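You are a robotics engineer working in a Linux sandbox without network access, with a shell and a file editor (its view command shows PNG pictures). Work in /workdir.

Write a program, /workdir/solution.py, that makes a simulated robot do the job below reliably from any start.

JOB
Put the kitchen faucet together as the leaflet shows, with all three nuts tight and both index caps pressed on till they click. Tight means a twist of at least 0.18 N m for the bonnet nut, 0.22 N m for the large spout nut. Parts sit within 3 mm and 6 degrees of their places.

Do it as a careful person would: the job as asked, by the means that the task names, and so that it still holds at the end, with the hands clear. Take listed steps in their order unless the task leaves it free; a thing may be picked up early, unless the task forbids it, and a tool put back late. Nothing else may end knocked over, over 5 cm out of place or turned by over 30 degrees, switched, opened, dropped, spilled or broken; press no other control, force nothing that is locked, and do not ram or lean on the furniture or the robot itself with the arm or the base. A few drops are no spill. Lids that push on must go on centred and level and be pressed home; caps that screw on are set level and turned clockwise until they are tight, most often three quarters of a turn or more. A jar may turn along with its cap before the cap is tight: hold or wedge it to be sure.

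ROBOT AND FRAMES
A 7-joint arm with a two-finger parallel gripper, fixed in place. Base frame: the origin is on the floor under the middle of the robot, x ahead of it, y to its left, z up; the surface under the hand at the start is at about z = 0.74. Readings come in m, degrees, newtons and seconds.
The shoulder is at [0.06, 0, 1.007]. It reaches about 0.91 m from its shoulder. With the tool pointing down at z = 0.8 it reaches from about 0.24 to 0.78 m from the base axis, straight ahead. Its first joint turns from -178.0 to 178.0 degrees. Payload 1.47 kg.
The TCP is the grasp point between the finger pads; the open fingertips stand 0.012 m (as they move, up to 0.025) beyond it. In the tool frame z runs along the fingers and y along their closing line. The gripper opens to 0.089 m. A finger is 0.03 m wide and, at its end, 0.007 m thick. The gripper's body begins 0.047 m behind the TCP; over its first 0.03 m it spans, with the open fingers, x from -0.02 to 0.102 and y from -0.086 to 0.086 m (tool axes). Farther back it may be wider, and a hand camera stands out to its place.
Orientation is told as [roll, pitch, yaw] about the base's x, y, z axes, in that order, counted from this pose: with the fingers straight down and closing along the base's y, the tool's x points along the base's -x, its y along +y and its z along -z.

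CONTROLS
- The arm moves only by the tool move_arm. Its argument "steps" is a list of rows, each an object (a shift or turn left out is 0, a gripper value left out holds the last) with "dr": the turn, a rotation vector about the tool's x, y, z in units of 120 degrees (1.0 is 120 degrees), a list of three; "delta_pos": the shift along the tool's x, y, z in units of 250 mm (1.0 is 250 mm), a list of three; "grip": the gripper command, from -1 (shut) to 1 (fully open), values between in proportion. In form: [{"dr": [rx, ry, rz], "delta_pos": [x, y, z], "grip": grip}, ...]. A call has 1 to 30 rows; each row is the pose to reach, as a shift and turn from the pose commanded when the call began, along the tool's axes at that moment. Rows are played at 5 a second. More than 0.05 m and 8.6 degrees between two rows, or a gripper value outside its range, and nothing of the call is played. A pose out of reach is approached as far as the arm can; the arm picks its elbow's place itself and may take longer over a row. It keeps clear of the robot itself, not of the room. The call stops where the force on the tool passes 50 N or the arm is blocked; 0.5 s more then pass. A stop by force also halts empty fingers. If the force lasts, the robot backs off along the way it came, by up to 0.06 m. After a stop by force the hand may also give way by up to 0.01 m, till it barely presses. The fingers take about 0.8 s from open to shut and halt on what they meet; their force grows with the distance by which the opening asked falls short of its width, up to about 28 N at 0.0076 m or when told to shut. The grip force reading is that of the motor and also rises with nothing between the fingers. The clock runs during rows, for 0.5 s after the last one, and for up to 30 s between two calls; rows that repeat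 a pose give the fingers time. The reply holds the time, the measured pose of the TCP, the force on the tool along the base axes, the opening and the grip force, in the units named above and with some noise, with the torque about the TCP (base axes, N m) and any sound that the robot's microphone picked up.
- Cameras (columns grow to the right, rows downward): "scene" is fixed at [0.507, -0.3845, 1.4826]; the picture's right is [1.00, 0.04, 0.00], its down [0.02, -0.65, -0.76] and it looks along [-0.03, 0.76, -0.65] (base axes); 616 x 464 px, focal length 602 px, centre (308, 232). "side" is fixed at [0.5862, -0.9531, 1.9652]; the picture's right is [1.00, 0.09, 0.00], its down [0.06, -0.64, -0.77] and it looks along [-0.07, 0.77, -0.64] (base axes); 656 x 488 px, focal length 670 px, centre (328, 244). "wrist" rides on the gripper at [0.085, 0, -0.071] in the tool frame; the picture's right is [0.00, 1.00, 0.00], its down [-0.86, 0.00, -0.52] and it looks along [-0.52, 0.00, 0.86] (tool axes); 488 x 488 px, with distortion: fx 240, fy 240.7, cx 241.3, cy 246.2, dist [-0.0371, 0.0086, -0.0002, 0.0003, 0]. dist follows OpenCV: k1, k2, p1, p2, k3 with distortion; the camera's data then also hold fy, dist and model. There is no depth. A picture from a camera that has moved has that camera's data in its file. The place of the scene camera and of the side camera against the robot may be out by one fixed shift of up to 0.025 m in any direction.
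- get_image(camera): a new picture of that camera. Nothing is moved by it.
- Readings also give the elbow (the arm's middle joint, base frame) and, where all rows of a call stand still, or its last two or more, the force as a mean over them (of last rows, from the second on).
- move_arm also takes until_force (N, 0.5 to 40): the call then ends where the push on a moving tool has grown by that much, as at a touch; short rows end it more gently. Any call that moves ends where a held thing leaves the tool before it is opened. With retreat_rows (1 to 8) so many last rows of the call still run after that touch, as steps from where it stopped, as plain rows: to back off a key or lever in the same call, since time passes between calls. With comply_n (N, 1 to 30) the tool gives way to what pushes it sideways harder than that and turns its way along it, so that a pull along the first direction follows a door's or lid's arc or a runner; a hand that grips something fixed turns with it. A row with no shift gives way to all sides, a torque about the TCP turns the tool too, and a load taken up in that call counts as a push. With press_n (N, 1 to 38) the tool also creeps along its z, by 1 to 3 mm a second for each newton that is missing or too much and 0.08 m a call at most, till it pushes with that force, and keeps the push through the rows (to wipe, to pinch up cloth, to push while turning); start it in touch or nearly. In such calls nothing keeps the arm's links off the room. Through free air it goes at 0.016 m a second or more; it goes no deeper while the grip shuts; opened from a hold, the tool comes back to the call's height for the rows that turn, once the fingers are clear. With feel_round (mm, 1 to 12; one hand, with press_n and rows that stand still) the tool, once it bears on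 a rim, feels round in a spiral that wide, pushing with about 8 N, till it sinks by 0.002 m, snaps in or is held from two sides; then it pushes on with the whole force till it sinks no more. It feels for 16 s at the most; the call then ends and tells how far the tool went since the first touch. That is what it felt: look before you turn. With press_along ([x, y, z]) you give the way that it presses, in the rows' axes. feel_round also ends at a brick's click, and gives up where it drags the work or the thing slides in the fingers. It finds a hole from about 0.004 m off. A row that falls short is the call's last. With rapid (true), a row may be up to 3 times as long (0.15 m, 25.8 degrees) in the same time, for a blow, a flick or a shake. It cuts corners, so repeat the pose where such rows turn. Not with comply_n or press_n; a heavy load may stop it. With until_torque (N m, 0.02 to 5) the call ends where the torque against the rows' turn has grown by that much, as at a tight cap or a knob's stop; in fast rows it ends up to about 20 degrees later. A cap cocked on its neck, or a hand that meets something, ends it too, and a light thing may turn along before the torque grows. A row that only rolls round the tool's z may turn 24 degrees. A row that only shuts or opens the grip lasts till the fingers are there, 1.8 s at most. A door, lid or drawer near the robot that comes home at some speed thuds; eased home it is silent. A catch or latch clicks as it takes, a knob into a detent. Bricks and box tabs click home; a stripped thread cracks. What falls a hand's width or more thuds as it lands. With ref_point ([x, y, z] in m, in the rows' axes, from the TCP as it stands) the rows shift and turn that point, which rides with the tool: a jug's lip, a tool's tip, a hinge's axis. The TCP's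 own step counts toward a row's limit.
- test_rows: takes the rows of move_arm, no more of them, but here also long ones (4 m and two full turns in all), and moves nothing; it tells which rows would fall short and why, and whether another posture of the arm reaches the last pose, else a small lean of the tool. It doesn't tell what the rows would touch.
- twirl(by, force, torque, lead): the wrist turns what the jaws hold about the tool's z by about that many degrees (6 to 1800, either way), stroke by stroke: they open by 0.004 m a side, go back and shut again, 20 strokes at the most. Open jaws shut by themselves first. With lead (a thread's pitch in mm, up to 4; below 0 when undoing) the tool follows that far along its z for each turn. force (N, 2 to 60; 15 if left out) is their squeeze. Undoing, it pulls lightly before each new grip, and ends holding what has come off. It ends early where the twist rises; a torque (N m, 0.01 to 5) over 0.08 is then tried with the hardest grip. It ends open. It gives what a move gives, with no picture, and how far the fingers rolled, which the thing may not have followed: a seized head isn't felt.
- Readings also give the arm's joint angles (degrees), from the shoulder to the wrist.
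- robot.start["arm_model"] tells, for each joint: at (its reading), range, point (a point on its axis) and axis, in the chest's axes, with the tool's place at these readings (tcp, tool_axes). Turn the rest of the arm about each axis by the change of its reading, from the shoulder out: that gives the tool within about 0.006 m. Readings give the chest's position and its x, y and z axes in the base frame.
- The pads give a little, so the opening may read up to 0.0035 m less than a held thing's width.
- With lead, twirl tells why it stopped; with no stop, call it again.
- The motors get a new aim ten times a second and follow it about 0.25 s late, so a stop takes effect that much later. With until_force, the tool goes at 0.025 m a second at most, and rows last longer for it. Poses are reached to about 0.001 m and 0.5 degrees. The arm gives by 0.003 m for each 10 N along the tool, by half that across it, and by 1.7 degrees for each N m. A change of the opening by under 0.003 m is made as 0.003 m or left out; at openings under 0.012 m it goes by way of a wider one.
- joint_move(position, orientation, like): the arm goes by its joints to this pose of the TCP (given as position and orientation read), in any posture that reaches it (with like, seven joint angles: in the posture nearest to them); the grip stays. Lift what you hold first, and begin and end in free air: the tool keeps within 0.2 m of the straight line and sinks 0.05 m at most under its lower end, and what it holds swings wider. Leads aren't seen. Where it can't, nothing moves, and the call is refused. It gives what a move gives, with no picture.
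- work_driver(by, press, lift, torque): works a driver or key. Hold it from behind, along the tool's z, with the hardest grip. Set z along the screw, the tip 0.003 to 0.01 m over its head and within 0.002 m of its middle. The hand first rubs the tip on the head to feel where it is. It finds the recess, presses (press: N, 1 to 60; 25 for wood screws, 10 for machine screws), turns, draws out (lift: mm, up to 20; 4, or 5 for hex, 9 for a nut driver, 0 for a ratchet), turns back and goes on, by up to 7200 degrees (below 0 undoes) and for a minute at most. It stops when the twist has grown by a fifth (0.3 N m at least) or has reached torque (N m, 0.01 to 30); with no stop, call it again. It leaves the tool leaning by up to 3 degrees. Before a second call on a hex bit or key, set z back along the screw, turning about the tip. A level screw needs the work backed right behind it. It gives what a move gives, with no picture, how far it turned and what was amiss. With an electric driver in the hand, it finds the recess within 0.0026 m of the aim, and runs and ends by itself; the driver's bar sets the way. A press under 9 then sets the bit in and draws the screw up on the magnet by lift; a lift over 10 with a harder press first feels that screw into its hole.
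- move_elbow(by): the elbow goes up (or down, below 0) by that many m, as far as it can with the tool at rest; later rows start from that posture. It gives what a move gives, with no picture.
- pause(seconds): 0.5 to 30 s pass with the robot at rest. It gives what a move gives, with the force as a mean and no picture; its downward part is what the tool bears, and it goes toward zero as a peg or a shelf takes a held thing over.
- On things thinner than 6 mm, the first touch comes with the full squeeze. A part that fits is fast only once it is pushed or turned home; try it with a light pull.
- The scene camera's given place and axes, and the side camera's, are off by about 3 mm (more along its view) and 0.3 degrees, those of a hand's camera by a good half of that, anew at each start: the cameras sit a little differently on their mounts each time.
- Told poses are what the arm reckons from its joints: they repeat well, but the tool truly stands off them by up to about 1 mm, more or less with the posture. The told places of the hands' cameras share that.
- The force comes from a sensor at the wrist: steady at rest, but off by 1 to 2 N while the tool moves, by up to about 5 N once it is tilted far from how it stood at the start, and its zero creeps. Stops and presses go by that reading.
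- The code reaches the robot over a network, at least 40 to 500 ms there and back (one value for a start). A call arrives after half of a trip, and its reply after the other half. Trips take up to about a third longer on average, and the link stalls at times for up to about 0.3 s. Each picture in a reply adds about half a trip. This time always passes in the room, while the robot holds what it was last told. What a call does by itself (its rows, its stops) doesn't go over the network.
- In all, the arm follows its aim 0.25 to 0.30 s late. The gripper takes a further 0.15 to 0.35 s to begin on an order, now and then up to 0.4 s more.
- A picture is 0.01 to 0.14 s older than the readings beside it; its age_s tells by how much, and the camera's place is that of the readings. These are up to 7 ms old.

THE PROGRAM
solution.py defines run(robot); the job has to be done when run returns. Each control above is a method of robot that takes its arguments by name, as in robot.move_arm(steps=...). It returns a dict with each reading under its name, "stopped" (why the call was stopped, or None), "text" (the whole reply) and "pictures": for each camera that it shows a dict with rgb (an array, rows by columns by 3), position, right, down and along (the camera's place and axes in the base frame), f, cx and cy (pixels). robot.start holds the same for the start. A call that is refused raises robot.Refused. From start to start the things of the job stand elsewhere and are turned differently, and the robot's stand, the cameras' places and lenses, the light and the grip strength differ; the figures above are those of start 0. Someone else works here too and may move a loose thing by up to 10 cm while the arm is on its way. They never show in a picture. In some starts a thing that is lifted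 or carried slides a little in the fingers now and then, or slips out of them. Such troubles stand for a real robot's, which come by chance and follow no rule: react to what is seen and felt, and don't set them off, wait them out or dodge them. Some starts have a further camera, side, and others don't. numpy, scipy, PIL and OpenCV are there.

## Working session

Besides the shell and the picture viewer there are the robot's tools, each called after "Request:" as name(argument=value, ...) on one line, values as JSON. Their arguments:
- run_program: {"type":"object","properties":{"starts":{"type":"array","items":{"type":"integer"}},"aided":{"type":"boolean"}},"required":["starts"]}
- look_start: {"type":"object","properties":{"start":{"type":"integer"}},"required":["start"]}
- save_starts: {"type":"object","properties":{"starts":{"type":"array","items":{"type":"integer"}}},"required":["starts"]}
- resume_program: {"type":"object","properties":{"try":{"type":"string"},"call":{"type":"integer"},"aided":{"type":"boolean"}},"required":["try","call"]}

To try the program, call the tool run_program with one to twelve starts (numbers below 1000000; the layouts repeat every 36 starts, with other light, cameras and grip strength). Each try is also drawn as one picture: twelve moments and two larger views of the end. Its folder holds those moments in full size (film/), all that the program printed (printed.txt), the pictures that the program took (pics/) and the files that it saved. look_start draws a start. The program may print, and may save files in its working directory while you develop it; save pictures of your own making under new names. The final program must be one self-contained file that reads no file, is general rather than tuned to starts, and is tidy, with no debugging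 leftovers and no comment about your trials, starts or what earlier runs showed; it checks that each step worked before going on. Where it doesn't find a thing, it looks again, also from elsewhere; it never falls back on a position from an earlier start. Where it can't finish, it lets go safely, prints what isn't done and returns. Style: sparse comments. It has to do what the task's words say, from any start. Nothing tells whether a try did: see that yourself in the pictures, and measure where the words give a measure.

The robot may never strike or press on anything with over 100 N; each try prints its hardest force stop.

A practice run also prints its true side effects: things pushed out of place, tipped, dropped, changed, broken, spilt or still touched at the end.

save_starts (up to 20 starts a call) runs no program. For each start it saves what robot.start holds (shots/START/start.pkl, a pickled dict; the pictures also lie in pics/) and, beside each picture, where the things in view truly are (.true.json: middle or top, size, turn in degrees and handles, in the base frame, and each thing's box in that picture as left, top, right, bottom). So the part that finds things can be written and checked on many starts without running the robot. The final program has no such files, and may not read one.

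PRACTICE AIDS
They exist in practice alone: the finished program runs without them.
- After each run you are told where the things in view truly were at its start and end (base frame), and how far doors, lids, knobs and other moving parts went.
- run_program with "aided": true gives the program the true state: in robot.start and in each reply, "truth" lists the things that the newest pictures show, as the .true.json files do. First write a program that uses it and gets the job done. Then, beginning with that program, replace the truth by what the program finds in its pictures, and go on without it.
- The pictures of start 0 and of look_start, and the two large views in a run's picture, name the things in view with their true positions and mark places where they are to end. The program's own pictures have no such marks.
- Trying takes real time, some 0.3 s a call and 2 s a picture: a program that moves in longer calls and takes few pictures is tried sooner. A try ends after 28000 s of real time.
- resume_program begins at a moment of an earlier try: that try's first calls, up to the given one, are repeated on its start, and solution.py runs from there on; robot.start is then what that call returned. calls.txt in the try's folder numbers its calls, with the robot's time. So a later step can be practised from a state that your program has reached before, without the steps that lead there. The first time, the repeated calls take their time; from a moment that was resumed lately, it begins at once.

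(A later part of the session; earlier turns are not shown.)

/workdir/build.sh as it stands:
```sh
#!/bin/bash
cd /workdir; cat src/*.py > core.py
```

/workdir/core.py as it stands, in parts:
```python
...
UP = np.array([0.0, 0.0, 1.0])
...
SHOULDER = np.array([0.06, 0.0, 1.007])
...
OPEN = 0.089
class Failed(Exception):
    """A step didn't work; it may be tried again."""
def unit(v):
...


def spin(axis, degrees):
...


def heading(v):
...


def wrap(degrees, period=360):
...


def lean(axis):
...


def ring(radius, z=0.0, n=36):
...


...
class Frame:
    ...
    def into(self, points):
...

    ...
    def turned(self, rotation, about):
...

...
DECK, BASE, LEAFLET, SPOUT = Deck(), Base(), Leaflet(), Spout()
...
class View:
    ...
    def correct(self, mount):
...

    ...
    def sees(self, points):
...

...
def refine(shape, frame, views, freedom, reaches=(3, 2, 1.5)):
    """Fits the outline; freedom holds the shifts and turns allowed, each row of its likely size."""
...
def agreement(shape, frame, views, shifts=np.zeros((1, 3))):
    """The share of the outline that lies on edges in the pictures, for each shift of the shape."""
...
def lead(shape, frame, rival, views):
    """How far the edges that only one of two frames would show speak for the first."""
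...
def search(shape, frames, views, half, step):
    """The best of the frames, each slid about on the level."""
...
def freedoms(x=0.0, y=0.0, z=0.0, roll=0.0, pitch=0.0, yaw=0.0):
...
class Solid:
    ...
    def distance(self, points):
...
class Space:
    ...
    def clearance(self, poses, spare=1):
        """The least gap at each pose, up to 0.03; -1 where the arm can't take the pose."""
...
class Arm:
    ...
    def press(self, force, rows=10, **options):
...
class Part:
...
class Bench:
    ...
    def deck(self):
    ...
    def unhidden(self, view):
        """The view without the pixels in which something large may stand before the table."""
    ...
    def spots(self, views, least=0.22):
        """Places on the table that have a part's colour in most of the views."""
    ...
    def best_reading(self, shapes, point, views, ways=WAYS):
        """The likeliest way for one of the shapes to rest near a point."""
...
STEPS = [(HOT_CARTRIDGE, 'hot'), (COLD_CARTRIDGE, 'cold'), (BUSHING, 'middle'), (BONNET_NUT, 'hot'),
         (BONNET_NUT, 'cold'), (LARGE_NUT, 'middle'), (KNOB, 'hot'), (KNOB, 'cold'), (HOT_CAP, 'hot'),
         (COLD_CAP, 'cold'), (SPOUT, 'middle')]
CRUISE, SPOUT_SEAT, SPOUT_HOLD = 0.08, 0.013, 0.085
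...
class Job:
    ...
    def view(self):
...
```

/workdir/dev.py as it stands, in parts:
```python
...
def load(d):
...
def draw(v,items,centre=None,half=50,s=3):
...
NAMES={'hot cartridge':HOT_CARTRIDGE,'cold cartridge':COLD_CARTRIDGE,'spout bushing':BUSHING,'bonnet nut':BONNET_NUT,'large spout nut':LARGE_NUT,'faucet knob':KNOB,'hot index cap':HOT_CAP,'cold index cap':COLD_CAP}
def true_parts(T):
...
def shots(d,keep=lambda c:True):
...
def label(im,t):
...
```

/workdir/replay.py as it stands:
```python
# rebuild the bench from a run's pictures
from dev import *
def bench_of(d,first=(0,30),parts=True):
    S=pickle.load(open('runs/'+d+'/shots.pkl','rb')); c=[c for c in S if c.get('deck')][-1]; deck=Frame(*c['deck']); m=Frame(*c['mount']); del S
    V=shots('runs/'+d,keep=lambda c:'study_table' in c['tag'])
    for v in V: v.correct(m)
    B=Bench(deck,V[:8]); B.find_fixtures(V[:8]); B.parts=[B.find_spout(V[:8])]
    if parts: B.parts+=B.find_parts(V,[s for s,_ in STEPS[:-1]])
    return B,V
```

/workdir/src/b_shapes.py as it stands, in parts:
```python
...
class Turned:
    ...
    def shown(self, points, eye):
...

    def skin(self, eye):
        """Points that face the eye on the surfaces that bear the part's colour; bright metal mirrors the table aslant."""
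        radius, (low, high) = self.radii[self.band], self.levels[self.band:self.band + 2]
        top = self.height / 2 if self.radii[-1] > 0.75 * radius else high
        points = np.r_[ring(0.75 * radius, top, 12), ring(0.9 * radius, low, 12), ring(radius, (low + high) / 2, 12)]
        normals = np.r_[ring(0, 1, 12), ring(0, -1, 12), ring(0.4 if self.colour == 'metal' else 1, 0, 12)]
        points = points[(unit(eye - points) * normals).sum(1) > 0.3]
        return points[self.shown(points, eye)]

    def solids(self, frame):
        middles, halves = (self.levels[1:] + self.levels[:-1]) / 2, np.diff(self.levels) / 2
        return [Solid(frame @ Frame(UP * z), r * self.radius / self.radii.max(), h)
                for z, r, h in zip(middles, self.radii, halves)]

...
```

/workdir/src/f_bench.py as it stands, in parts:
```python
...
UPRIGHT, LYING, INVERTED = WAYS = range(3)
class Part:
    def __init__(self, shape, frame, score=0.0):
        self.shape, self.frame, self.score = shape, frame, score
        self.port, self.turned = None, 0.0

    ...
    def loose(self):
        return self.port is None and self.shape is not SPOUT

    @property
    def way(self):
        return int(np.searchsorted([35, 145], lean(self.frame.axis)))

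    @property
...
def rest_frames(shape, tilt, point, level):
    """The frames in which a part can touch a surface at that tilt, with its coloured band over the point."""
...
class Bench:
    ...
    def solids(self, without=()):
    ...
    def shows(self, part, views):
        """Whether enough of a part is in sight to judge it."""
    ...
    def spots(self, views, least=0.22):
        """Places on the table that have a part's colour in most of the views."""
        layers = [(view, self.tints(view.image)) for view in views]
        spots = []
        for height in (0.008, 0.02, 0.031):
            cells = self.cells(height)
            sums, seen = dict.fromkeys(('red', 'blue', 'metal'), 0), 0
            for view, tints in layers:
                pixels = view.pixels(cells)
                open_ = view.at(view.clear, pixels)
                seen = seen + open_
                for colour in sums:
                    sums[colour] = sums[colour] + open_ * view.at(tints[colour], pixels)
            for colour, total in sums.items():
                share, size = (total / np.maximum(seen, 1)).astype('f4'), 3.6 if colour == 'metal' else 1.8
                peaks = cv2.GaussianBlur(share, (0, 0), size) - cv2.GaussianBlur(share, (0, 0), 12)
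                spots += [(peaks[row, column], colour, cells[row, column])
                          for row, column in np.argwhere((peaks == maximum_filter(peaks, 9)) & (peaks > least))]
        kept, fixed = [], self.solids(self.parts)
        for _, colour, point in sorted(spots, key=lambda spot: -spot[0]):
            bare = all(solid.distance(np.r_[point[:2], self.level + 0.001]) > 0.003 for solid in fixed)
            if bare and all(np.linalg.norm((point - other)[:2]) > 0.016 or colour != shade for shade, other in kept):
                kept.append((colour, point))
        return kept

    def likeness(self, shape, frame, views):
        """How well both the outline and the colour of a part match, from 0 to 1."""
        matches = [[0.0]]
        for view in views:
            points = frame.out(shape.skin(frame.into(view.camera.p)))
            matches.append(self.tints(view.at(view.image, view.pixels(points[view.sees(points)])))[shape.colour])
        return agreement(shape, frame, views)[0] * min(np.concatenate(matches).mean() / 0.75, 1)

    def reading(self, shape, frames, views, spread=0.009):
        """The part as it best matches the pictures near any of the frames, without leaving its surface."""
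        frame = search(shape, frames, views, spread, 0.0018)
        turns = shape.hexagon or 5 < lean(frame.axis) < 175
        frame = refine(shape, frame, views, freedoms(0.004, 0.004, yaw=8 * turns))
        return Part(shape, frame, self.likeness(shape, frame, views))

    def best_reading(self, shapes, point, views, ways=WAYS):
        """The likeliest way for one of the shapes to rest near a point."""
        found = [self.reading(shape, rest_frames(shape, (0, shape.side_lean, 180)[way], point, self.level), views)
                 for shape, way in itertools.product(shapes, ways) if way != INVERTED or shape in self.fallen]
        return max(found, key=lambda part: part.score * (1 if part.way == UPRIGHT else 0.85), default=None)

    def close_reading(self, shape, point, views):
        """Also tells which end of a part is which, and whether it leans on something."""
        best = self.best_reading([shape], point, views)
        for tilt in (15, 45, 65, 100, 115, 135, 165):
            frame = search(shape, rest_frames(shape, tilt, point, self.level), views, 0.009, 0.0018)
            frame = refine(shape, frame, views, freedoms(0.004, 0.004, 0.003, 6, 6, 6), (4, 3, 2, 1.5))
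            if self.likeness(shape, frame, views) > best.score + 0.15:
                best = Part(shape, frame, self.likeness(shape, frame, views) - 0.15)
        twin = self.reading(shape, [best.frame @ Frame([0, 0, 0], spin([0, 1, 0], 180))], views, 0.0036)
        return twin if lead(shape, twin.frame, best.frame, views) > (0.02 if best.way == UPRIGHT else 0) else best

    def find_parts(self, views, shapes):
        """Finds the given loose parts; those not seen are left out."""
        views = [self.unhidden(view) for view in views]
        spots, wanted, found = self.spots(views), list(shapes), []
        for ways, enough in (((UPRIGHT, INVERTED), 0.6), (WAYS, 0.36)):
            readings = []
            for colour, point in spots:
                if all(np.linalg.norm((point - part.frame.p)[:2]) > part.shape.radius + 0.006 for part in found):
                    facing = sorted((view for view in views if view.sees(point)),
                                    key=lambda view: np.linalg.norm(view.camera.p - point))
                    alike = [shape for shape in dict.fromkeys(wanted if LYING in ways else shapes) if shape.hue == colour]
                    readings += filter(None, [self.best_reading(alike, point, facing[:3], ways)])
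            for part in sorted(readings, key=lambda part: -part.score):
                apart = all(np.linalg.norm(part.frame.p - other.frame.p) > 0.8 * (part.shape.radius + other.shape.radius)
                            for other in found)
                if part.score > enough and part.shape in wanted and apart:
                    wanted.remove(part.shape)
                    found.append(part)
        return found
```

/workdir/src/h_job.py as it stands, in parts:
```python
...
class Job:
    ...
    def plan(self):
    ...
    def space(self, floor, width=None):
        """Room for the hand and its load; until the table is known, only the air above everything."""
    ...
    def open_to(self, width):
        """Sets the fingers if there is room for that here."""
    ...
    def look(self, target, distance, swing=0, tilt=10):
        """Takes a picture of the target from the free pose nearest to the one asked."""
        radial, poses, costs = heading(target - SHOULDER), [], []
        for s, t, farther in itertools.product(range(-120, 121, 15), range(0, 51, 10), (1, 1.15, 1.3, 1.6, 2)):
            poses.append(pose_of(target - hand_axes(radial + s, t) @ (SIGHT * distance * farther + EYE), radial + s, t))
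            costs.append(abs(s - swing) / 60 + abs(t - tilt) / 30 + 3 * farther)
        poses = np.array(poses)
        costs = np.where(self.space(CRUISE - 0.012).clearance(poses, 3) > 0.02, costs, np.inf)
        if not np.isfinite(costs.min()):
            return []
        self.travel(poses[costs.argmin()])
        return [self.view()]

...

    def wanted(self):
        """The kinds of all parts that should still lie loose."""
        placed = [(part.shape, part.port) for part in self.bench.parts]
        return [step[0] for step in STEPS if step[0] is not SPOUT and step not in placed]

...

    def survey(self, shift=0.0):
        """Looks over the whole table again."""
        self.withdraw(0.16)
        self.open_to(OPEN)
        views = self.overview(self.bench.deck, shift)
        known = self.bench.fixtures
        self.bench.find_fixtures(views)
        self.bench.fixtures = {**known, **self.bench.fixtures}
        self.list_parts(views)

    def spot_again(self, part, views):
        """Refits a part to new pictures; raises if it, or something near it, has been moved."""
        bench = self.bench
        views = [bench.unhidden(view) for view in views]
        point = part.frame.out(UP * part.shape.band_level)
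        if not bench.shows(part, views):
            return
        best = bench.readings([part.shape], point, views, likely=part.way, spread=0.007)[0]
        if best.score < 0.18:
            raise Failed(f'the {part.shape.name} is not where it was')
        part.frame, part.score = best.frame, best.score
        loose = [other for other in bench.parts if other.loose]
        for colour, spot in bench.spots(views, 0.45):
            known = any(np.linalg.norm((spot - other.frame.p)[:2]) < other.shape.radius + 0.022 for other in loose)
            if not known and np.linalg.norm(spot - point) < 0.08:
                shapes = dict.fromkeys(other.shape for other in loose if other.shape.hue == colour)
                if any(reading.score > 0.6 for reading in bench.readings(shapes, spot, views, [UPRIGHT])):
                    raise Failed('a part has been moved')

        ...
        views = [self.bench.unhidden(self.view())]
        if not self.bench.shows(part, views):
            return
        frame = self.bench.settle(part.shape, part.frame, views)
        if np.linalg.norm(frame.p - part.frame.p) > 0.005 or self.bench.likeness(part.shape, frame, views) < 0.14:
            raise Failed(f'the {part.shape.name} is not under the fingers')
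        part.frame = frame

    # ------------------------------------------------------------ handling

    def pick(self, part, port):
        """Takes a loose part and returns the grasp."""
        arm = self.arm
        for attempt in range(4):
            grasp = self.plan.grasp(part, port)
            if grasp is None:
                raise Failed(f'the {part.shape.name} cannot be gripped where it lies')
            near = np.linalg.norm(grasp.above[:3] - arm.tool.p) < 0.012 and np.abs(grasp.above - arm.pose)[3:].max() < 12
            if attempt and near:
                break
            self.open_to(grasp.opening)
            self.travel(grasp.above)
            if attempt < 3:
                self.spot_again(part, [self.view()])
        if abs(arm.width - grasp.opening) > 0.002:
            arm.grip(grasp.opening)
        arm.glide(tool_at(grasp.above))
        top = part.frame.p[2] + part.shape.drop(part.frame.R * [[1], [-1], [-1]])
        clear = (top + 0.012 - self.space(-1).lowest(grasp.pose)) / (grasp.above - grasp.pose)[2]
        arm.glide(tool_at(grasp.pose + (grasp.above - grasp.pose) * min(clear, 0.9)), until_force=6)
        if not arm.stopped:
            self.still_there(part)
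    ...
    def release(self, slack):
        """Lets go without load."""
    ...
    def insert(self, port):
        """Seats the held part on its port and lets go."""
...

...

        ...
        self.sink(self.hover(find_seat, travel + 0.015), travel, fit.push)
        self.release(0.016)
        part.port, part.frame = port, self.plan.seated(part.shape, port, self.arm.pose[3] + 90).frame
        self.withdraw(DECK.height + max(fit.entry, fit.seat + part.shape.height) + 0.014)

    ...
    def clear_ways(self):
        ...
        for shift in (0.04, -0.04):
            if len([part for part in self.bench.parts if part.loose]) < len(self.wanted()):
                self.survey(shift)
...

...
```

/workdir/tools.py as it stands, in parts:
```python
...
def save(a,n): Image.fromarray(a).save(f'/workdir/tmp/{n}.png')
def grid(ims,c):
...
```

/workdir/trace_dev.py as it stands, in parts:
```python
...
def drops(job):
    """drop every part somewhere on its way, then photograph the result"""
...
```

```bash
cd /workdir; cat > t47.py <<'E'
from replay import *
ims=[]
for st,name,xy in (('38','bonnet nut',(17,-137)),('50','bonnet nut',(18,-134)),('48','cold index cap',(186,-79)),('50','cold index cap',(319,-211)),('42','spout bushing',(-199,1)),('42','faucet knob',(-71,-71)),('46','spout bushing',(150,-136))):
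    V=shots('runs/021_start'+st,keep=lambda c:c['tag']=='' and c['w']>.085); deck=Frame(*V[-1].c['deck']); c=deck.out([xy[0]/1e3,xy[1]/1e3,-.063])
    V=sorted([v for v in V if v.sees(c)],key=lambda v:np.linalg.norm(v.camera.p-c))
    W=V[:2]+[v for v in V if np.linalg.norm(v.camera.p-c)>.33][:2]
    for v in W: ims.append(label(draw(v,[],c,45,2),'%s %d %.2f'%(st,v.n,np.linalg.norm(v.camera.p-c))))
save(tile(ims,8),'a')
E
python3 t47.py; grep -n "get_image" runs/021_start46/log.txt | tail -22 | cut -d' ' -f1 | tr '\n' ' '; tail -50 runs/021_start46/log.txt | grep move_arm | cut -c1-120 | head -12
```

```text
211:169 216:172 220:175 229:184 231:186 233:188 235:190 237:192 239:194 241:196 243:198 245:200 247:202 249:204 252:207 254:209 256:211 259:214 261:216 264:219 267:222 270:225 176 move_arm 1 {} t277.6 [0.5926 0.0439 0.7678] [  -0.1   -0.1 -175. ] F [0.7 0.1 0.4] T [-0.02  0.11 -0.03] w 0.0187 No
177 move_arm 6 {} t279.5 [0.5925 0.0428 0.8489] [  -0.1   -0.1 -175. ] F [ 0.6 -0.1  0.4] T [ 0.    0.1  -0.02] w 0.0187
179 move_arm 13 {} t284.9 [0.7189 0.1512 0.9102] [   0.1   -0.1 -167.1] F [ 0.6 -0.2  0.2] T [ 0.02  0.1  -0.02] w 0.0 t
182 move_arm 1 {} t288.9 [0.7189 0.1512 0.9102] [   0.1   -0.1 -167.1] F [ 0.5 -0.3  0.1] T [ 0.03  0.09 -0.02] w 0.0889
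183 move_arm 11 {} t292.6 [0.3516 0.3228 1.051 ] [   0.3    9.9 -132. ] F [ 0.7 -0.3  0.3] T [0.   0.11 0.  ] w 0.0889 N
185 move_arm 4 {} t295.1 [0.4287 0.4224 1.0444] [  -0.3   20.1 -131. ] F [ 0.5 -0.5  0.1] T [0.04 0.07 0.02] w 0.0889 No
187 move_arm 13 {} t298.7 [0.4915 0.3962 1.0442] [ -0.1  20.  140.5] F [ 0.1  1.1 -1.1] T [-0.2   0.   -0.07] w 0.0889 N
189 move_arm 10 {} t301.6 [0.5372 0.1275 1.0533] [   0.1   10.1 -164.6] F [0.2 0.2 0.1] T [-0.05  0.03 -0.03] w 0.0889 N
191 move_arm 7 {} t304.0 [ 0.7414 -0.0588  1.0521] [  0.    9.9 175. ] F [0.4 0.5 0.2] T [-0.07  0.07 -0.04] w 0.0889 No
193 move_arm 5 {} t306.7 [0.7852 0.0506 1.0273] [   0.    29.9 -175.8] F [ 0.   0.1 -1. ] T [-0.04 -0.07 -0.03] w 0.0889
195 move_arm 11 {} t310.1 [0.7492 0.0557 1.0432] [   0.5   19.9 -109.8] F [ 0.5 -0.7  0.6] T [0.05 0.1  0.02] w 0.0889 N
197 move_arm 8 {} t312.8 [0.555  0.262  0.9427] [  -0.3    9.7 -152.1] F [ 0.4  0.3 -0.1] T [-0.05  0.08 -0.03] w 0.0889
```

View /workdir/tmp/a.png

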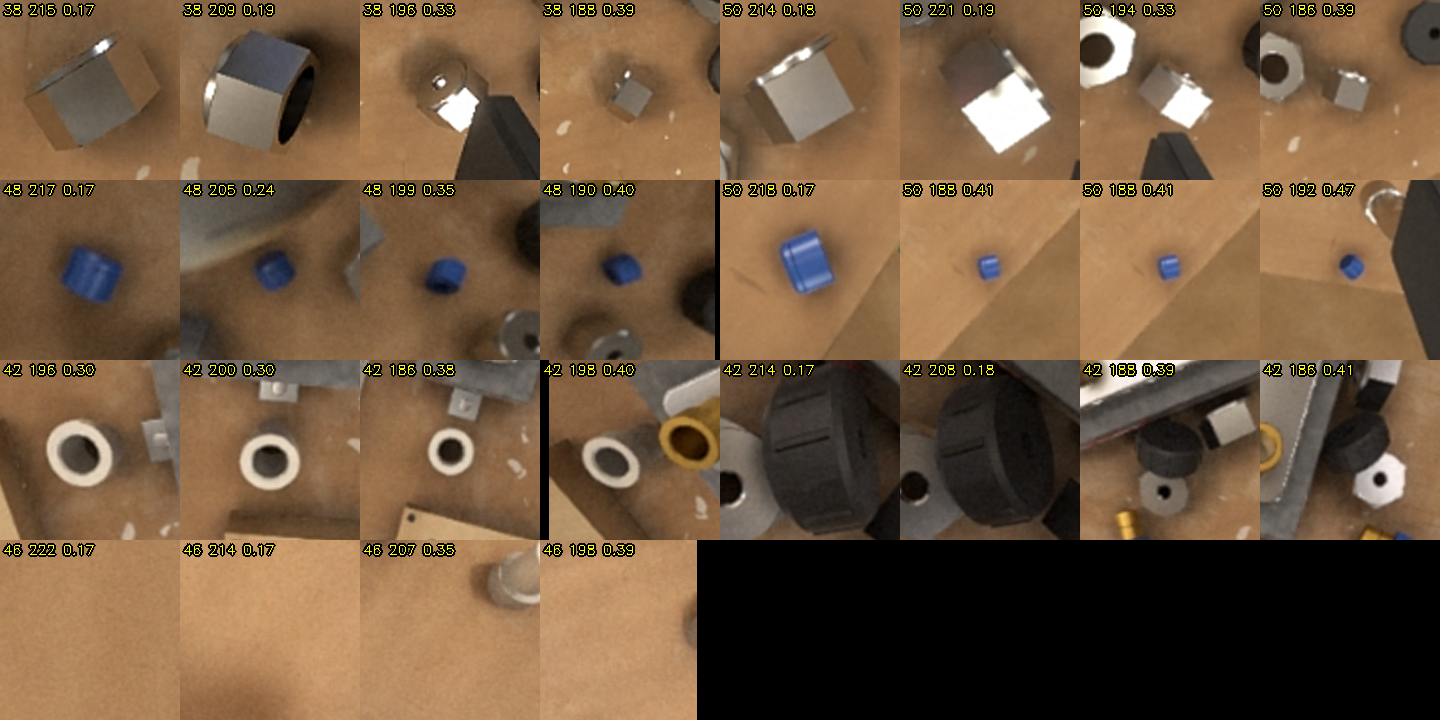

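```bash
cd /workdir; cat > t48.py <<'E'
from replay import *
V=shots('runs/021_start46',keep=lambda c:c['n'] in(6,12,184,186,188,190)); deck=Frame(*V[-1].c['deck'])
ims=[]
for v in V:
    ims.append(label(draw(v,[(BASE,deck)]+[(s,f) for s,f,t in true_parts(v.c['truth'])],s=1),str(v.n)))
    print(v.n,v.c['mount'][0],[(t['name'][:9],t['centre']) for t in v.c['truth'] if 'bush' in t['name'] or 'goose' in t['name']])
save(tile(ims,3),'a')
E
python3 t48.py; cat runs/021_start46/printed.txt
```

```text
6 [0. 0. 0.] [('spout bus', [0.656, 0.022, 0.756]), ('gooseneck', [0.816, -0.005, 0.852])]
12 [0. 0. 0.] [('spout bus', [0.656, 0.022, 0.756]), ('gooseneck', [0.816, -0.005, 0.852])]
184 [-0.0001  0.0013 -0.    ] [('spout bus', [0.656, 0.022, 0.756]), ('gooseneck', [0.816, -0.005, 0.852])]
186 [-0.0001  0.0013 -0.    ] [('spout bus', [0.656, 0.022, 0.756]), ('gooseneck', [0.816, -0.005, 0.852])]
188 [-0.0001  0.0013 -0.    ] [('spout bus', [0.656, 0.022, 0.756]), ('gooseneck', [0.816, -0.005, 0.852])]
190 [-0.0001  0.0013 -0.    ] [('spout bus', [0.656, 0.022, 0.756]), ('gooseneck', [0.816, -0.005, 0.852])]
dropped hot cartridge at [-119.   -9.   80.]
dropped cold cartridge at [101.  -0.  79.]
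dropped bushing at [ 148. -136.   49.]
dropped bonnet nut at [-102.   -1.   91.]
dropped bonnet nut at [102.  -0.  96.]
dropped large nut at [-128. -166.   28.]
dropped knob at [-101.   -1.   91.]
dropped knob at [102.   1.  92.]
dropped hot cap at [-142.  -77.   30.]
dropped cold cap at [102.  -0.  92.]
hot cartridge [-195.  -72.   14.] 81
faucet knob [-291. -171.   11.] 0
cold cartridge [-13.  64.  14.] 81
faucet knob [  4. -98.  11.] 0
spout bushing [ 150. -136.   15.] 0
bonnet nut [-373.  -15.   11.] 0
hot index cap [-141.  -76.    6.] 0
bonnet nut [214. -71.  11.] 0
cold index cap [  90. -166.    6.] 0
large spout nut [-128. -167.   10.] 0
calls 225 time 358 cpu 16 pics 62
```

View /workdir/tmp/a.png

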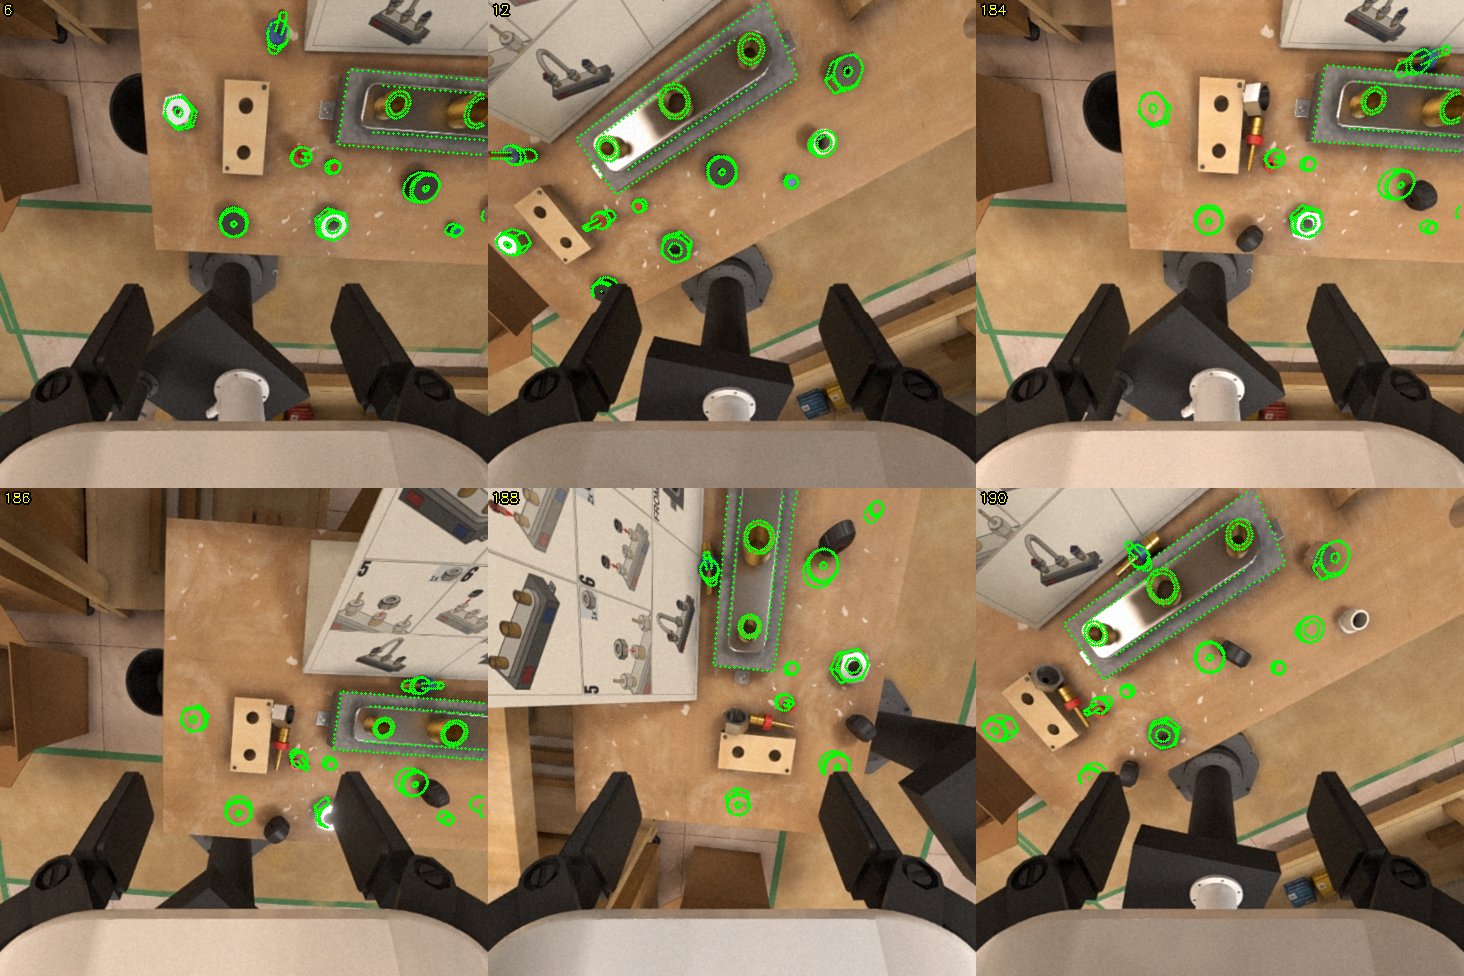

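```bash
cd /workdir; cat > t49.py <<'E'
# cache end views of run 021 in light form
from replay import *
out={}
for st in ('38','42','46','48','50','57'):
    d='021_start'+st; B,V=bench_of(d,parts=False); del V
    S=[c for c in pickle.load(open('runs/'+d+'/shots.pkl','rb')) if c['tag']=='' and c['held'] is None and c['w']>.085]
    S=[c for c in S if c['n']>S[-1]['n']-75]
    out[st]=([B.fixtures[s] for s in (DECK,LEAFLET,RACK,SPOUT_STAND)],B.parts[0].frame,B.wood,B.wood_tint,S)
pickle.dump(out,open('tmp/drops.pkl','wb'))
E
python3 t49.py; cat >> replay.py <<'E'
def view_of(c):
    v=View(c['pic'],Frame(c['p'],c['R']),c['w']); v.correct(Frame(*c['mount'])); v.rgb=c['pic']['rgb']; v.c=c; v.n=c['n']; return v
def dropped(st):
    F,sp,wood,tint,S=pickle.load(open('tmp/drops.pkl','rb'))[st]; V=[view_of(c) for c in S]
    B=Bench(F[0],V[:7]); B.fixtures=dict(zip((DECK,LEAFLET,RACK,SPOUT_STAND),F)); B.parts=[Part(SPOUT,sp)]; B.fallen={s for s,_ in STEPS}
    T={}
    for v in V:
        for t in v.c['truth']:
            if t['name'] in NAMES and t['centre'][2]>.7: T[t['name'],tuple(np.round(t['centre'],2))]=t
    return B,V,list(T.values())
E
cat > t50.py <<'E'
from replay import *
for st,xy in (('38',(17,-137)),('50',(18,-134)),('57',(10,-67)),('48',(43,63)),('42',(-71,-71))):
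    B,V,T=dropped(st); V=[B.unhidden(v) for v in V[:7]]; c=B.deck.out([xy[0]/1e3,xy[1]/1e3,-.06])
    for least in (.22,.15,.1):
        sp=B.spots(V,least); print(st,least,len(sp),[(col,(B.deck.into(p)*1e3).round().tolist()) for col,p in sp if np.linalg.norm((p-c)[:2])<.03])
    facing=sorted((v for v in V if v.sees(c)),key=lambda v:np.linalg.norm(v.camera.p-c))[:3]
    for sh in (BONNET_NUT,LARGE_NUT,KNOB,BUSHING):
        p=B.best_reading([sh],c,facing); print('   ',sh.name,p.way,round(p.score,2),round(agreement(sh,p.frame,facing)[0],2))
E
python3 t50.py
```

```text
38 0.22 27 [('metal', [18.0, -137.0, -47.0])]
38 0.15 36 [('metal', [18.0, -137.0, -47.0])]
38 0.1 44 [('metal', [18.0, -137.0, -47.0])]
    bonnet nut 0 0.2 0.3
    large nut 1 0.24 0.31
    knob 1 0.06 0.32
    bushing 1 0.31 0.33
50 0.22 26 [('metal', [18.0, -132.0, -47.0])]
50 0.15 34 [('metal', [18.0, -132.0, -47.0])]
50 0.1 52 [('metal', [18.0, -132.0, -47.0])]
    bonnet nut 0 0.18 0.27
    large nut 1 0.18 0.37
    knob 1 0.04 0.36
    bushing 0 0.29 0.35
57 0.22 24 [('metal', [10.0, -67.0, -47.0])]
57 0.15 31 [('metal', [10.0, -67.0, -47.0])]
57 0.1 46 [('metal', [10.0, -67.0, -47.0])]
    bonnet nut 1 0.39 0.47
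    large nut 1 0.19 0.31
    knob 0 0.04 0.14
    bushing 0 0.13 0.24
48 0.22 23 [('metal', [38.0, 58.0, -58.0])]
48 0.15 35 [('metal', [38.0, 58.0, -58.0])]
48 0.1 49 [('metal', [38.0, 58.0, -58.0])]
    bonnet nut 1 0.7 0.7
    large nut 0 0.38 0.43
    knob 0 0.2 0.42
    bushing 0 0.53 0.53
42 0.22 24 [('metal', [-72.0, -72.0, -47.0]), ('metal', [-85.0, -92.0, -58.0])]
42 0.15 35 [('metal', [-72.0, -72.0, -47.0]), ('metal', [-85.0, -92.0, -58.0])]
42 0.1 43 [('metal', [-72.0, -72.0, -47.0]), ('metal', [-85.0, -92.0, -58.0])]
    bonnet nut 0 0.29 0.29
    large nut 1 0.29 0.29
    knob 0 0.27 0.27
    bushing 2 0.06 0.25
```

```bash
cd /workdir; python3 - <<'E'
p='src/f_bench.py'; s=open(p).read()
old=s[s.index("    def close_reading(self"):s.index("    def find_parts(")]
new='''    def close_reading(self, shape, point, views):
        """From close views, also tells which end of a part is which and whether it leans on something."""
        def fit(tilt):
            return self.reading(shape, rest_frames(shape, tilt, point, self.level), views)

        best, lying = fit(0), fit(shape.side_lean)
        reversed_ = lying.frame.turned(spin(UP, 180), lying.frame.p)
        rivals = [(lying, 0.02), (self.reading(shape, [reversed_], views, 0.0036), 0.0), (fit(180), 0.02)]
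        for tilt in (20, 45, 65, 100, 115, 135, 160):
            frame = refine(shape, fit(tilt).frame, views, freedoms(0.004, 0.004, 0.003, 6, 6, 6), (4, 3, 2, 1.5))
            rivals.append((Part(shape, frame, self.likeness(shape, frame, views)), 0.12))
        for rival, margin in rivals:
            if lead(shape, rival.frame, best.frame, views) > max(margin, 0.02 * (best.way == UPRIGHT)):
                best = rival
        return best

'''
s=s.replace(old,new); open(p,'w').write(s)
p='src/b_shapes.py'; s=open(p).read()
old=s[s.index("    def skin(self, eye):"):s.index("    def solids(self, frame):\n        middles")]
new='''    def skin(self, eye, up):
        """Points that face the eye on the surfaces that bear the part's colour, but for metal that mirrors the table."""
        radius, (low, high) = self.radii[self.band], self.levels[self.band:self.band + 2]
        top = self.height / 2 if self.radii[-1] > 0.75 * radius else high
        sides = np.repeat(ring(1, 0, 6), 2, 0) if self.hexagon else ring(1, 0, 12)
        points = np.r_[ring(0.75 * radius, top, 12), ring(0.9 * radius, low, 12), sides * radius + UP * (low + high) / 2]
        normals = np.r_[ring(0, 1, 12), ring(0, -1, 12), sides]
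        rays = unit(eye - points)
        facing = (rays * normals).sum(1)
        mirrored = (2 * facing[:, None] * normals - rays) @ up
        points = points[(facing > 0.3) & (mirrored > (0.2 if self.colour == 'metal' else -2))]
        return points[self.shown(points, eye)]

'''
s=s.replace(old,new); open(p,'w').write(s)
p='src/f_bench.py'; s=open(p).read()
s=s.replace("shape.skin(frame.into(view.camera.p))","shape.skin(frame.into(view.camera.p), frame.R[2])")
open(p,'w').write(s)
E
./build.sh; cat > t51.py <<'E'
from replay import *
ims=[]
for st in sys.argv[1:]:
    B,V,T=dropped(st)
    for t in T:
        sh=NAMES[t['name']]; c=np.array(t['centre']); p=Part(sh,Frame(c))
        near=[B.unhidden(v) for v in V if np.linalg.norm(v.camera.p-c)<.27]; near=[v for v in near if B.shows(p,[v])]
        near=sorted(near,key=lambda v:np.linalg.norm(v.camera.p-c))[:2]
        if not near or 'cart' in sh.name: continue
        t0=time.time(); q=B.close_reading(sh,c+[.003,.002,0],near); e=np.linalg.norm(q.frame.p-c)*1e3
        print(st,'%-12s t%3d -> t%3d  %.2f e%.0f n%d %.1fs'%(sh.name,t['tilt'],lean(q.frame.axis),q.score,e,len(near),time.time()-t0),'' if abs(t['tilt']-lean(q.frame.axis))<12 else 'WRONG',flush=True)
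        if t['tilt']>20 or lean(q.frame.axis)>10: ims.append(label(draw(near[0],[(sh,q.frame)],c,22 if 'cap' in sh.name else 44,4 if 'cap' in sh.name else 2),st+' %d/%d'%(t['tilt'],lean(q.frame.axis))))
save(tile(ims,8),'a'+sys.argv[1])
E
(python3 t51.py 38 42 50 > tmp/o1.txt 2>&1 &) ; python3 t51.py 48 57 > tmp/o2.txt 2>&1; sleep 25; cat tmp/o1.txt tmp/o2.txt; python3 -c "
from tools import *
save(grid([np.array(Image.open('tmp/a%s.png'%k)) for k in (38,48)],1),'a')"
```

```text
38 knob         t 90 -> t 89  0.53 e2 n2 1.0s 
38 knob         t  0 -> t  0  0.62 e1 n2 1.0s 
38 bushing      t 80 -> t 80  0.87 e2 n2 0.7s 
38 bonnet nut   t 90 -> t 89  0.57 e1 n2 1.1s 
38 bonnet nut   t  0 -> t  0  0.57 e2 n2 1.0s 
38 cold cap     t  0 -> t  0  0.64 e2 n2 0.5s 
38 large nut    t  0 -> t  0  0.51 e2 n2 1.1s 
42 knob         t 64 -> t  0  0.28 e14 n2 0.9s WRONG
42 knob         t  0 -> t  0  0.70 e2 n1 0.5s 
42 bonnet nut   t  0 -> t  0  0.81 e2 n1 0.5s 
42 bonnet nut   t  0 -> t  0  0.43 e2 n2 1.0s 
42 cold cap     t  0 -> t  0  0.83 e1 n2 0.6s 
42 large nut    t 90 -> t 89  0.61 e1 n2 1.2s 
50 knob         t 90 -> t 89  0.47 e3 n2 1.0s 
50 knob         t  0 -> t  0  0.51 e2 n2 1.0s 
50 bushing      t  0 -> t  0  1.00 e2 n2 0.8s 
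50 bonnet nut   t 90 -> t 89  0.60 e2 n2 1.1s 
50 hot cap      t  0 -> t  0  0.72 e1 n2 0.6s 
50 bonnet nut   t  0 -> t  0  0.62 e2 n2 1.1s 
50 cold cap     t 89 -> t 89  0.82 e3 n1 0.3s 
50 large nut    t  0 -> t  0  0.78 e2 n2 1.2s 
48 knob         t 90 -> t 89  0.49 e2 n2 1.0s 
48 knob         t  0 -> t  0  0.42 e3 n1 0.5s 
48 bushing      t 80 -> t 80  0.81 e2 n2 0.8s 
48 bonnet nut   t 90 -> t 89  0.36 e2 n1 0.3s 
48 hot cap      t 90 -> t 89  0.45 e1 n2 0.4s 
48 bonnet nut   t  0 -> t  0  0.50 e2 n2 1.1s 
48 cold cap     t 88 -> t 89  0.41 e2 n2 0.5s 
48 large nut    t180 -> t180  0.48 e3 n2 1.1s 
57 knob         t 90 -> t 89  0.55 e1 n1 0.5s 
57 bonnet nut   t 90 -> t 89  0.50 e2 n2 1.0s 
57 hot cap      t  0 -> t  0  0.62 e2 n1 0.3s 
57 bonnet nut   t 90 -> t 89  0.55 e3 n1 0.4s 
57 cold cap     t  0 -> t  0  0.78 e2 n2 0.5s 
57 large nut    t  0 -> t  0  0.76 e2 n1 0.5s 
```

View /workdir/tmp/a.png

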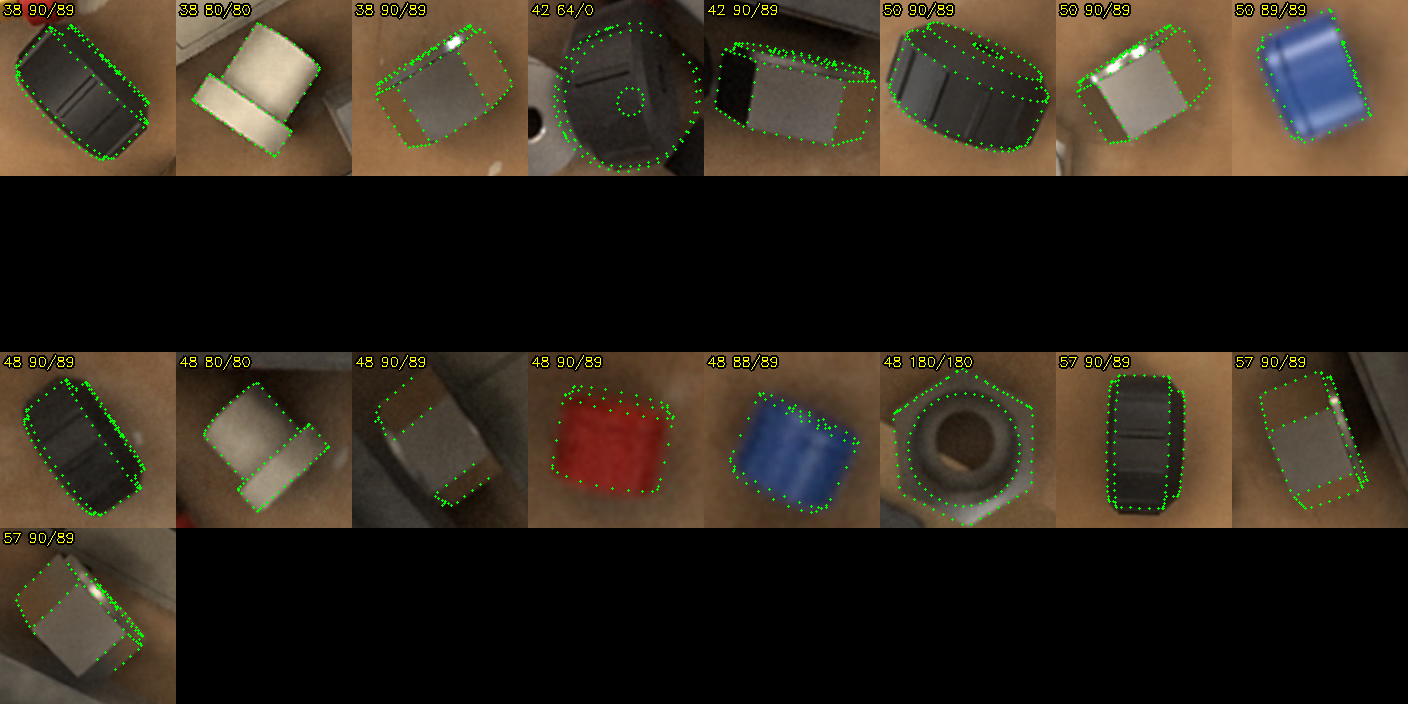

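```bash
cd /workdir; cat > t52.py <<'E'
from replay import *
ims=[]
for st in ('38','42','48','57'):
    B,V,T=dropped(st)
    for t in T:
        sh=NAMES[t['name']]; c=np.array(t['centre']); p=Part(sh,Frame(c))
        near=[B.unhidden(v) for v in V if np.linalg.norm(v.camera.p-c)<.27]; near=[v for v in near if B.shows(p,[v])]
        near=sorted(near,key=lambda v:np.linalg.norm(v.camera.p-c))[:2]
        if not near or 'cart' not in sh.name: continue
        q=B.close_reading(sh,c,near); e=np.linalg.norm(q.frame.p-c)*1e3
        print(st,'%-12s t%3d -> t%3d  %.2f a%.2f e%.0f n%d'%(sh.name,t['tilt'],lean(q.frame.axis),q.score,agreement(sh,q.frame,near)[0],e,len(near)),flush=True)
        ims.append(label(draw(near[0],[(sh,q.frame)],c,60,3),st+' %d/%d'%(t['tilt'],lean(q.frame.axis))))
save(tile(ims,4),'a')
E
python3 t52.py
```

```text
38 hot cartridge t 81 -> t 81  0.38 a0.38 e3 n2
38 cold cartridge t 81 -> t 81  0.56 a0.56 e1 n1
42 cold cartridge t 81 -> t 81  0.39 a0.39 e1 n2
48 hot cartridge t 81 -> t 81  0.34 a0.34 e3 n2
48 cold cartridge t 81 -> t180  0.00 a0.17 e23 n1
```

View /workdir/tmp/a.png

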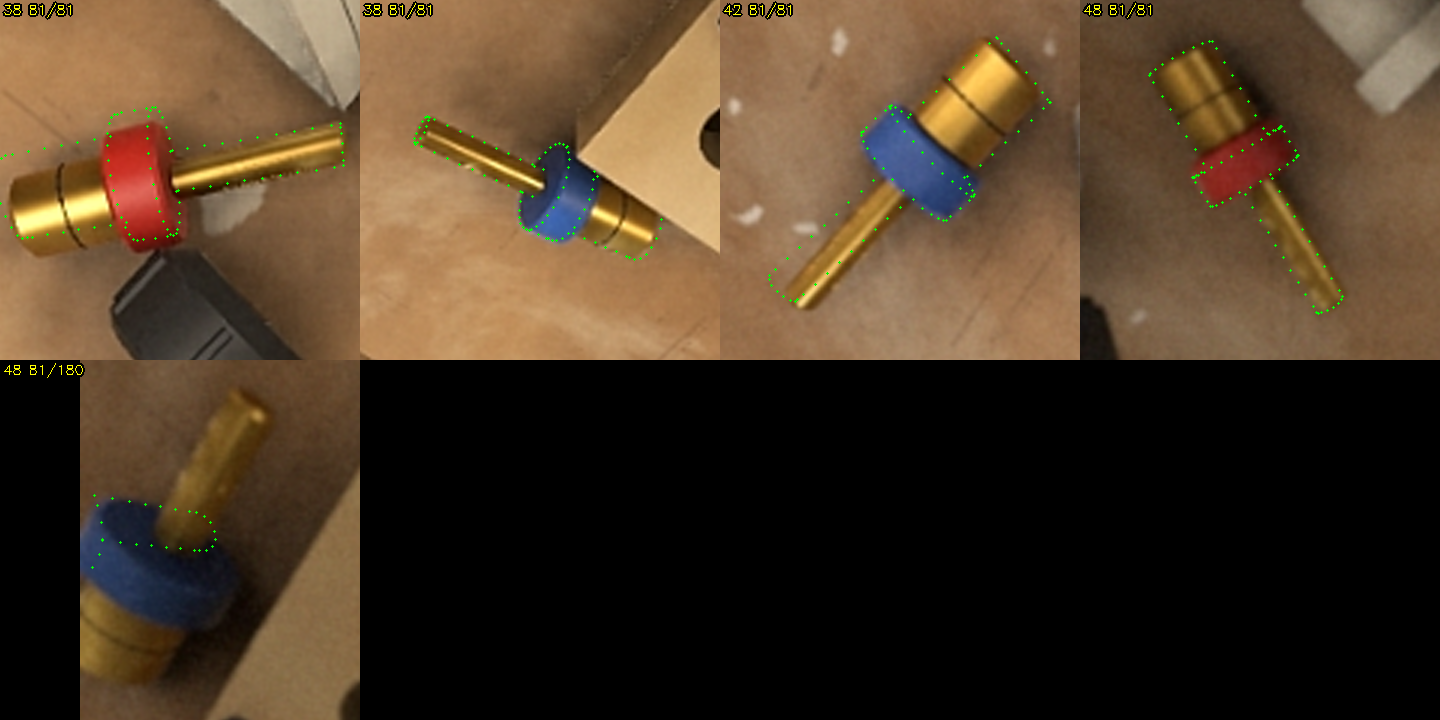

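```bash
cd /workdir; python3 - <<'E'
p='src/f_bench.py'; s=open(p).read()
s=s.replace('''        turns = shape.hexagon or 5 < lean(frame.axis) < 175
''','''        turns = shape.hexagon or 5 < lean(frame.axis) < 175
        if turns:
            frame = search(shape, [frame.turned(spin(UP, yaw), frame.p) for yaw in range(-9, 10, 3)], views, 0.002, 0.001)
''')
s=s.replace('''            if lead(shape, rival.frame, best.frame, views) > max(margin, 0.02 * (best.way == UPRIGHT)):
''','''            ahead = lead(shape, rival.frame, best.frame, views) > max(margin, 0.02 * (best.way == UPRIGHT))
            if ahead and rival.score > 0.6 * best.score:
''')
old=s[s.index("    def find_parts("):]
new='''    def has_room(self, part):
        return all(np.linalg.norm(part.frame.p - other.frame.p) > 0.8 * (part.shape.radius + other.shape.radius)
                   for other in self.parts if other.loose)

    def missing(self):
        """The kinds of the parts that are neither fitted nor known to lie somewhere."""
        shapes = [shape for shape, _ in STEPS]
        for part in self.parts:
            shapes.remove(part.shape)
        return shapes

    def find_parts(self, views):
        """Lists the loose parts anew; returns the doubtful readings, the likeliest first."""
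        self.parts = [part for part in self.parts if not part.loose]
        views, kinds = [self.unhidden(view) for view in views], self.missing()
        spots = self.spots(views)
        for ways in (UPRIGHT, INVERTED), WAYS:
            readings = []
            for colour, point in spots:
                facing = sorted((view for view in views if view.sees(point)), key=lambda view: np.linalg.norm(view.camera.p - point))
                alike = [shape for shape in dict.fromkeys(kinds) if shape.hue == colour]
                if alike and all(np.linalg.norm((point - part.frame.p)[:2]) > part.shape.radius + 0.006 for part in self.parts if part.loose):
                    readings.append(self.best_reading(alike, point, facing[:3], ways))
            readings.sort(key=lambda part: -part.score)
            for part in readings:
                if part.score > 0.58 and part.shape in self.missing() and self.has_room(part):
                    self.parts.append(part)
            kinds = self.missing()
        return [part for part in readings if part.score > 0.12 and part not in self.parts]
'''
s=s.replace(old,new)
s=s.replace("(1 if part.way == UPRIGHT else 0.85), default=None)","(1 if part.way == UPRIGHT else 0.85))")
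s=s.replace('''            bare = all(solid.distance(np.r_[point[:2], self.level + 0.001]) > 0.003 for solid in fixed)
            if bare and all(''','''            bare = all(solid.distance(np.r_[point[:2], self.level + 0.001]) > 0.003 for solid in fixed)
            within_reach = 0.2 < np.linalg.norm((point - SHOULDER)[:2]) < 0.89
            if bare and within_reach and all(''').replace("within_reach = 0.2","near = 0.2").replace("bare and within_reach and","bare and near and")
s=s.replace('''        return self.port is None and self.shape is not SPOUT
''','''        return self.port is None and self.shape is not SPOUT

    @property
    def spot(self):
        return self.frame.out(UP * self.shape.band_level)
''')
open(p,'w').write(s)

p='src/h_job.py'; s=open(p).read()
s=s.replace("costs = np.where(self.space(CRUISE - 0.012).clearance(poses, 3) > 0.02, costs, np.inf)","costs = np.where(self.space(CRUISE).clearance(poses, 3) > 0.02, costs, np.inf)")
old=s[s.index("    def wanted(self):"):s.index("    def survey(")]
new='''    def inspect(self, shapes, point):
        """Looks closely from several sides at what rests near a point; None if it is none of the shapes."""
        bench, views = self.bench, []
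        self.open_to(OPEN)
        sides = [(-45, 30), (45, 30)]
        while sides:
            views += [bench.unhidden(view) for swing, tilt in sides for view in self.look(point, 0.16, swing, tilt)]
            best = max((bench.close_reading(shape, point, views) for shape in shapes), key=lambda part: part.score)
            end_on = wrap(heading(best.frame.axis) - heading(point - SHOULDER), 180)
            sides = [(end_on, 50)] if best.lying and len(sides) == 2 and best.score > 0.2 else []
        best.inspected = True
        return best if best.score > 0.28 else None

    def list_parts(self, views):
        bench = self.bench
        for guess in bench.find_parts(views)[:8]:
            alike = [shape for shape in dict.fromkeys(bench.missing()) if shape.hue == guess.shape.hue]
            if alike and bench.has_room(guess):
                part = self.inspect(alike, guess.spot) or guess.score > 0.45 and guess
                if part and part.shape in alike and bench.has_room(part):
                    bench.parts.append(part)

'''
s=s.replace(old,new)
old=s[s.index("    def spot_again("):s.index("    # ------------------------------------------------------------ handling")]
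new='''    def spot_again(self, part):
        """Refits a part to a new picture; raises if it has been moved, or another part has come near it."""
        bench = self.bench
        views = [bench.unhidden(self.view())]
        if not bench.shows(part, views):
            return
        turns = range(-15, 16, 15) if part.shape.hexagon else [0]
        best = bench.reading(part.shape, [part.frame.turned(spin(UP, yaw), part.frame.p) for yaw in turns], views, 0.0072)
        if best.score < 0.18:
            raise Failed(f'the {part.shape.name} is not where it was')
        part.frame = best.frame
        loose = [other for other in bench.parts if other.loose]
        for colour, spot in bench.spots(views, 0.45):
            known = any(np.linalg.norm((spot - other.frame.p)[:2]) < other.shape.radius + 0.022 for other in loose)
            shapes = dict.fromkeys(other.shape for other in loose if other.shape.hue == colour)
            if shapes and not known and np.linalg.norm(spot - part.spot) < 0.08:
                if bench.best_reading(shapes, spot, views, [UPRIGHT]).score > 0.6:
                    raise Failed('a part has been moved')

    def still_there(self, part):
        """Checks from close by that the part lies where the hand is going, and refines its place."""
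        views = [self.bench.unhidden(self.view())]
        if self.bench.shows(part, views):
            best = self.bench.reading(part.shape, [part.frame], views, 0)
            if np.linalg.norm(best.frame.p - part.frame.p) > 0.006 or best.score < 0.14:
                raise Failed(f'the {part.shape.name} is not under the fingers')
            part.frame = best.frame

'''
s=s.replace(old,new)
s=s.replace('''        arm = self.arm
        for attempt in range(4):
            grasp = self.plan.grasp(part, port)
''','''        arm = self.arm
        if not part.inspected and (part.way != UPRIGHT or part.shape in self.bench.fallen):
            seen = self.inspect([part.shape], part.spot)
            if seen is None:
                raise Failed(f'the {part.shape.name} is not where it was')
            part.frame = seen.frame
        part.inspected = False
        for attempt in range(4):
            grasp = self.plan.grasp(part, port)
''')
s=s.replace("self.spot_again(part, [self.view()])","self.spot_again(part)")
s=s.replace('''        self.release(0.016)
        part.port''','''        if part.shape.hexagon:
            self.arm.press(fit.push, 8, comply_n=1.5)
        self.release(0.016)
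        part.port''')
s=s.replace('''            if len([part for part in self.bench.parts if part.loose]) < len(self.wanted()):''','''            if self.bench.missing():''')
open(p,'w').write(s)
p='src/f_bench.py'; s=open(p).read()
s=s.replace("self.port, self.turned = None, 0.0","self.port, self.turned, self.inspected = None, 0.0, False")
open(p,'w').write(s)
E
./build.sh; python3 t52.py
```

```text
38 hot cartridge t 81 -> t 81  0.50 a0.50 e2 n2
38 cold cartridge t 81 -> t 81  0.55 a0.55 e1 n1
42 cold cartridge t 81 -> t 81  0.38 a0.38 e1 n2
48 hot cartridge t 81 -> t 81  0.33 a0.33 e2 n2
48 cold cartridge t 81 -> t 81  0.19 a0.24 e6 n1
```

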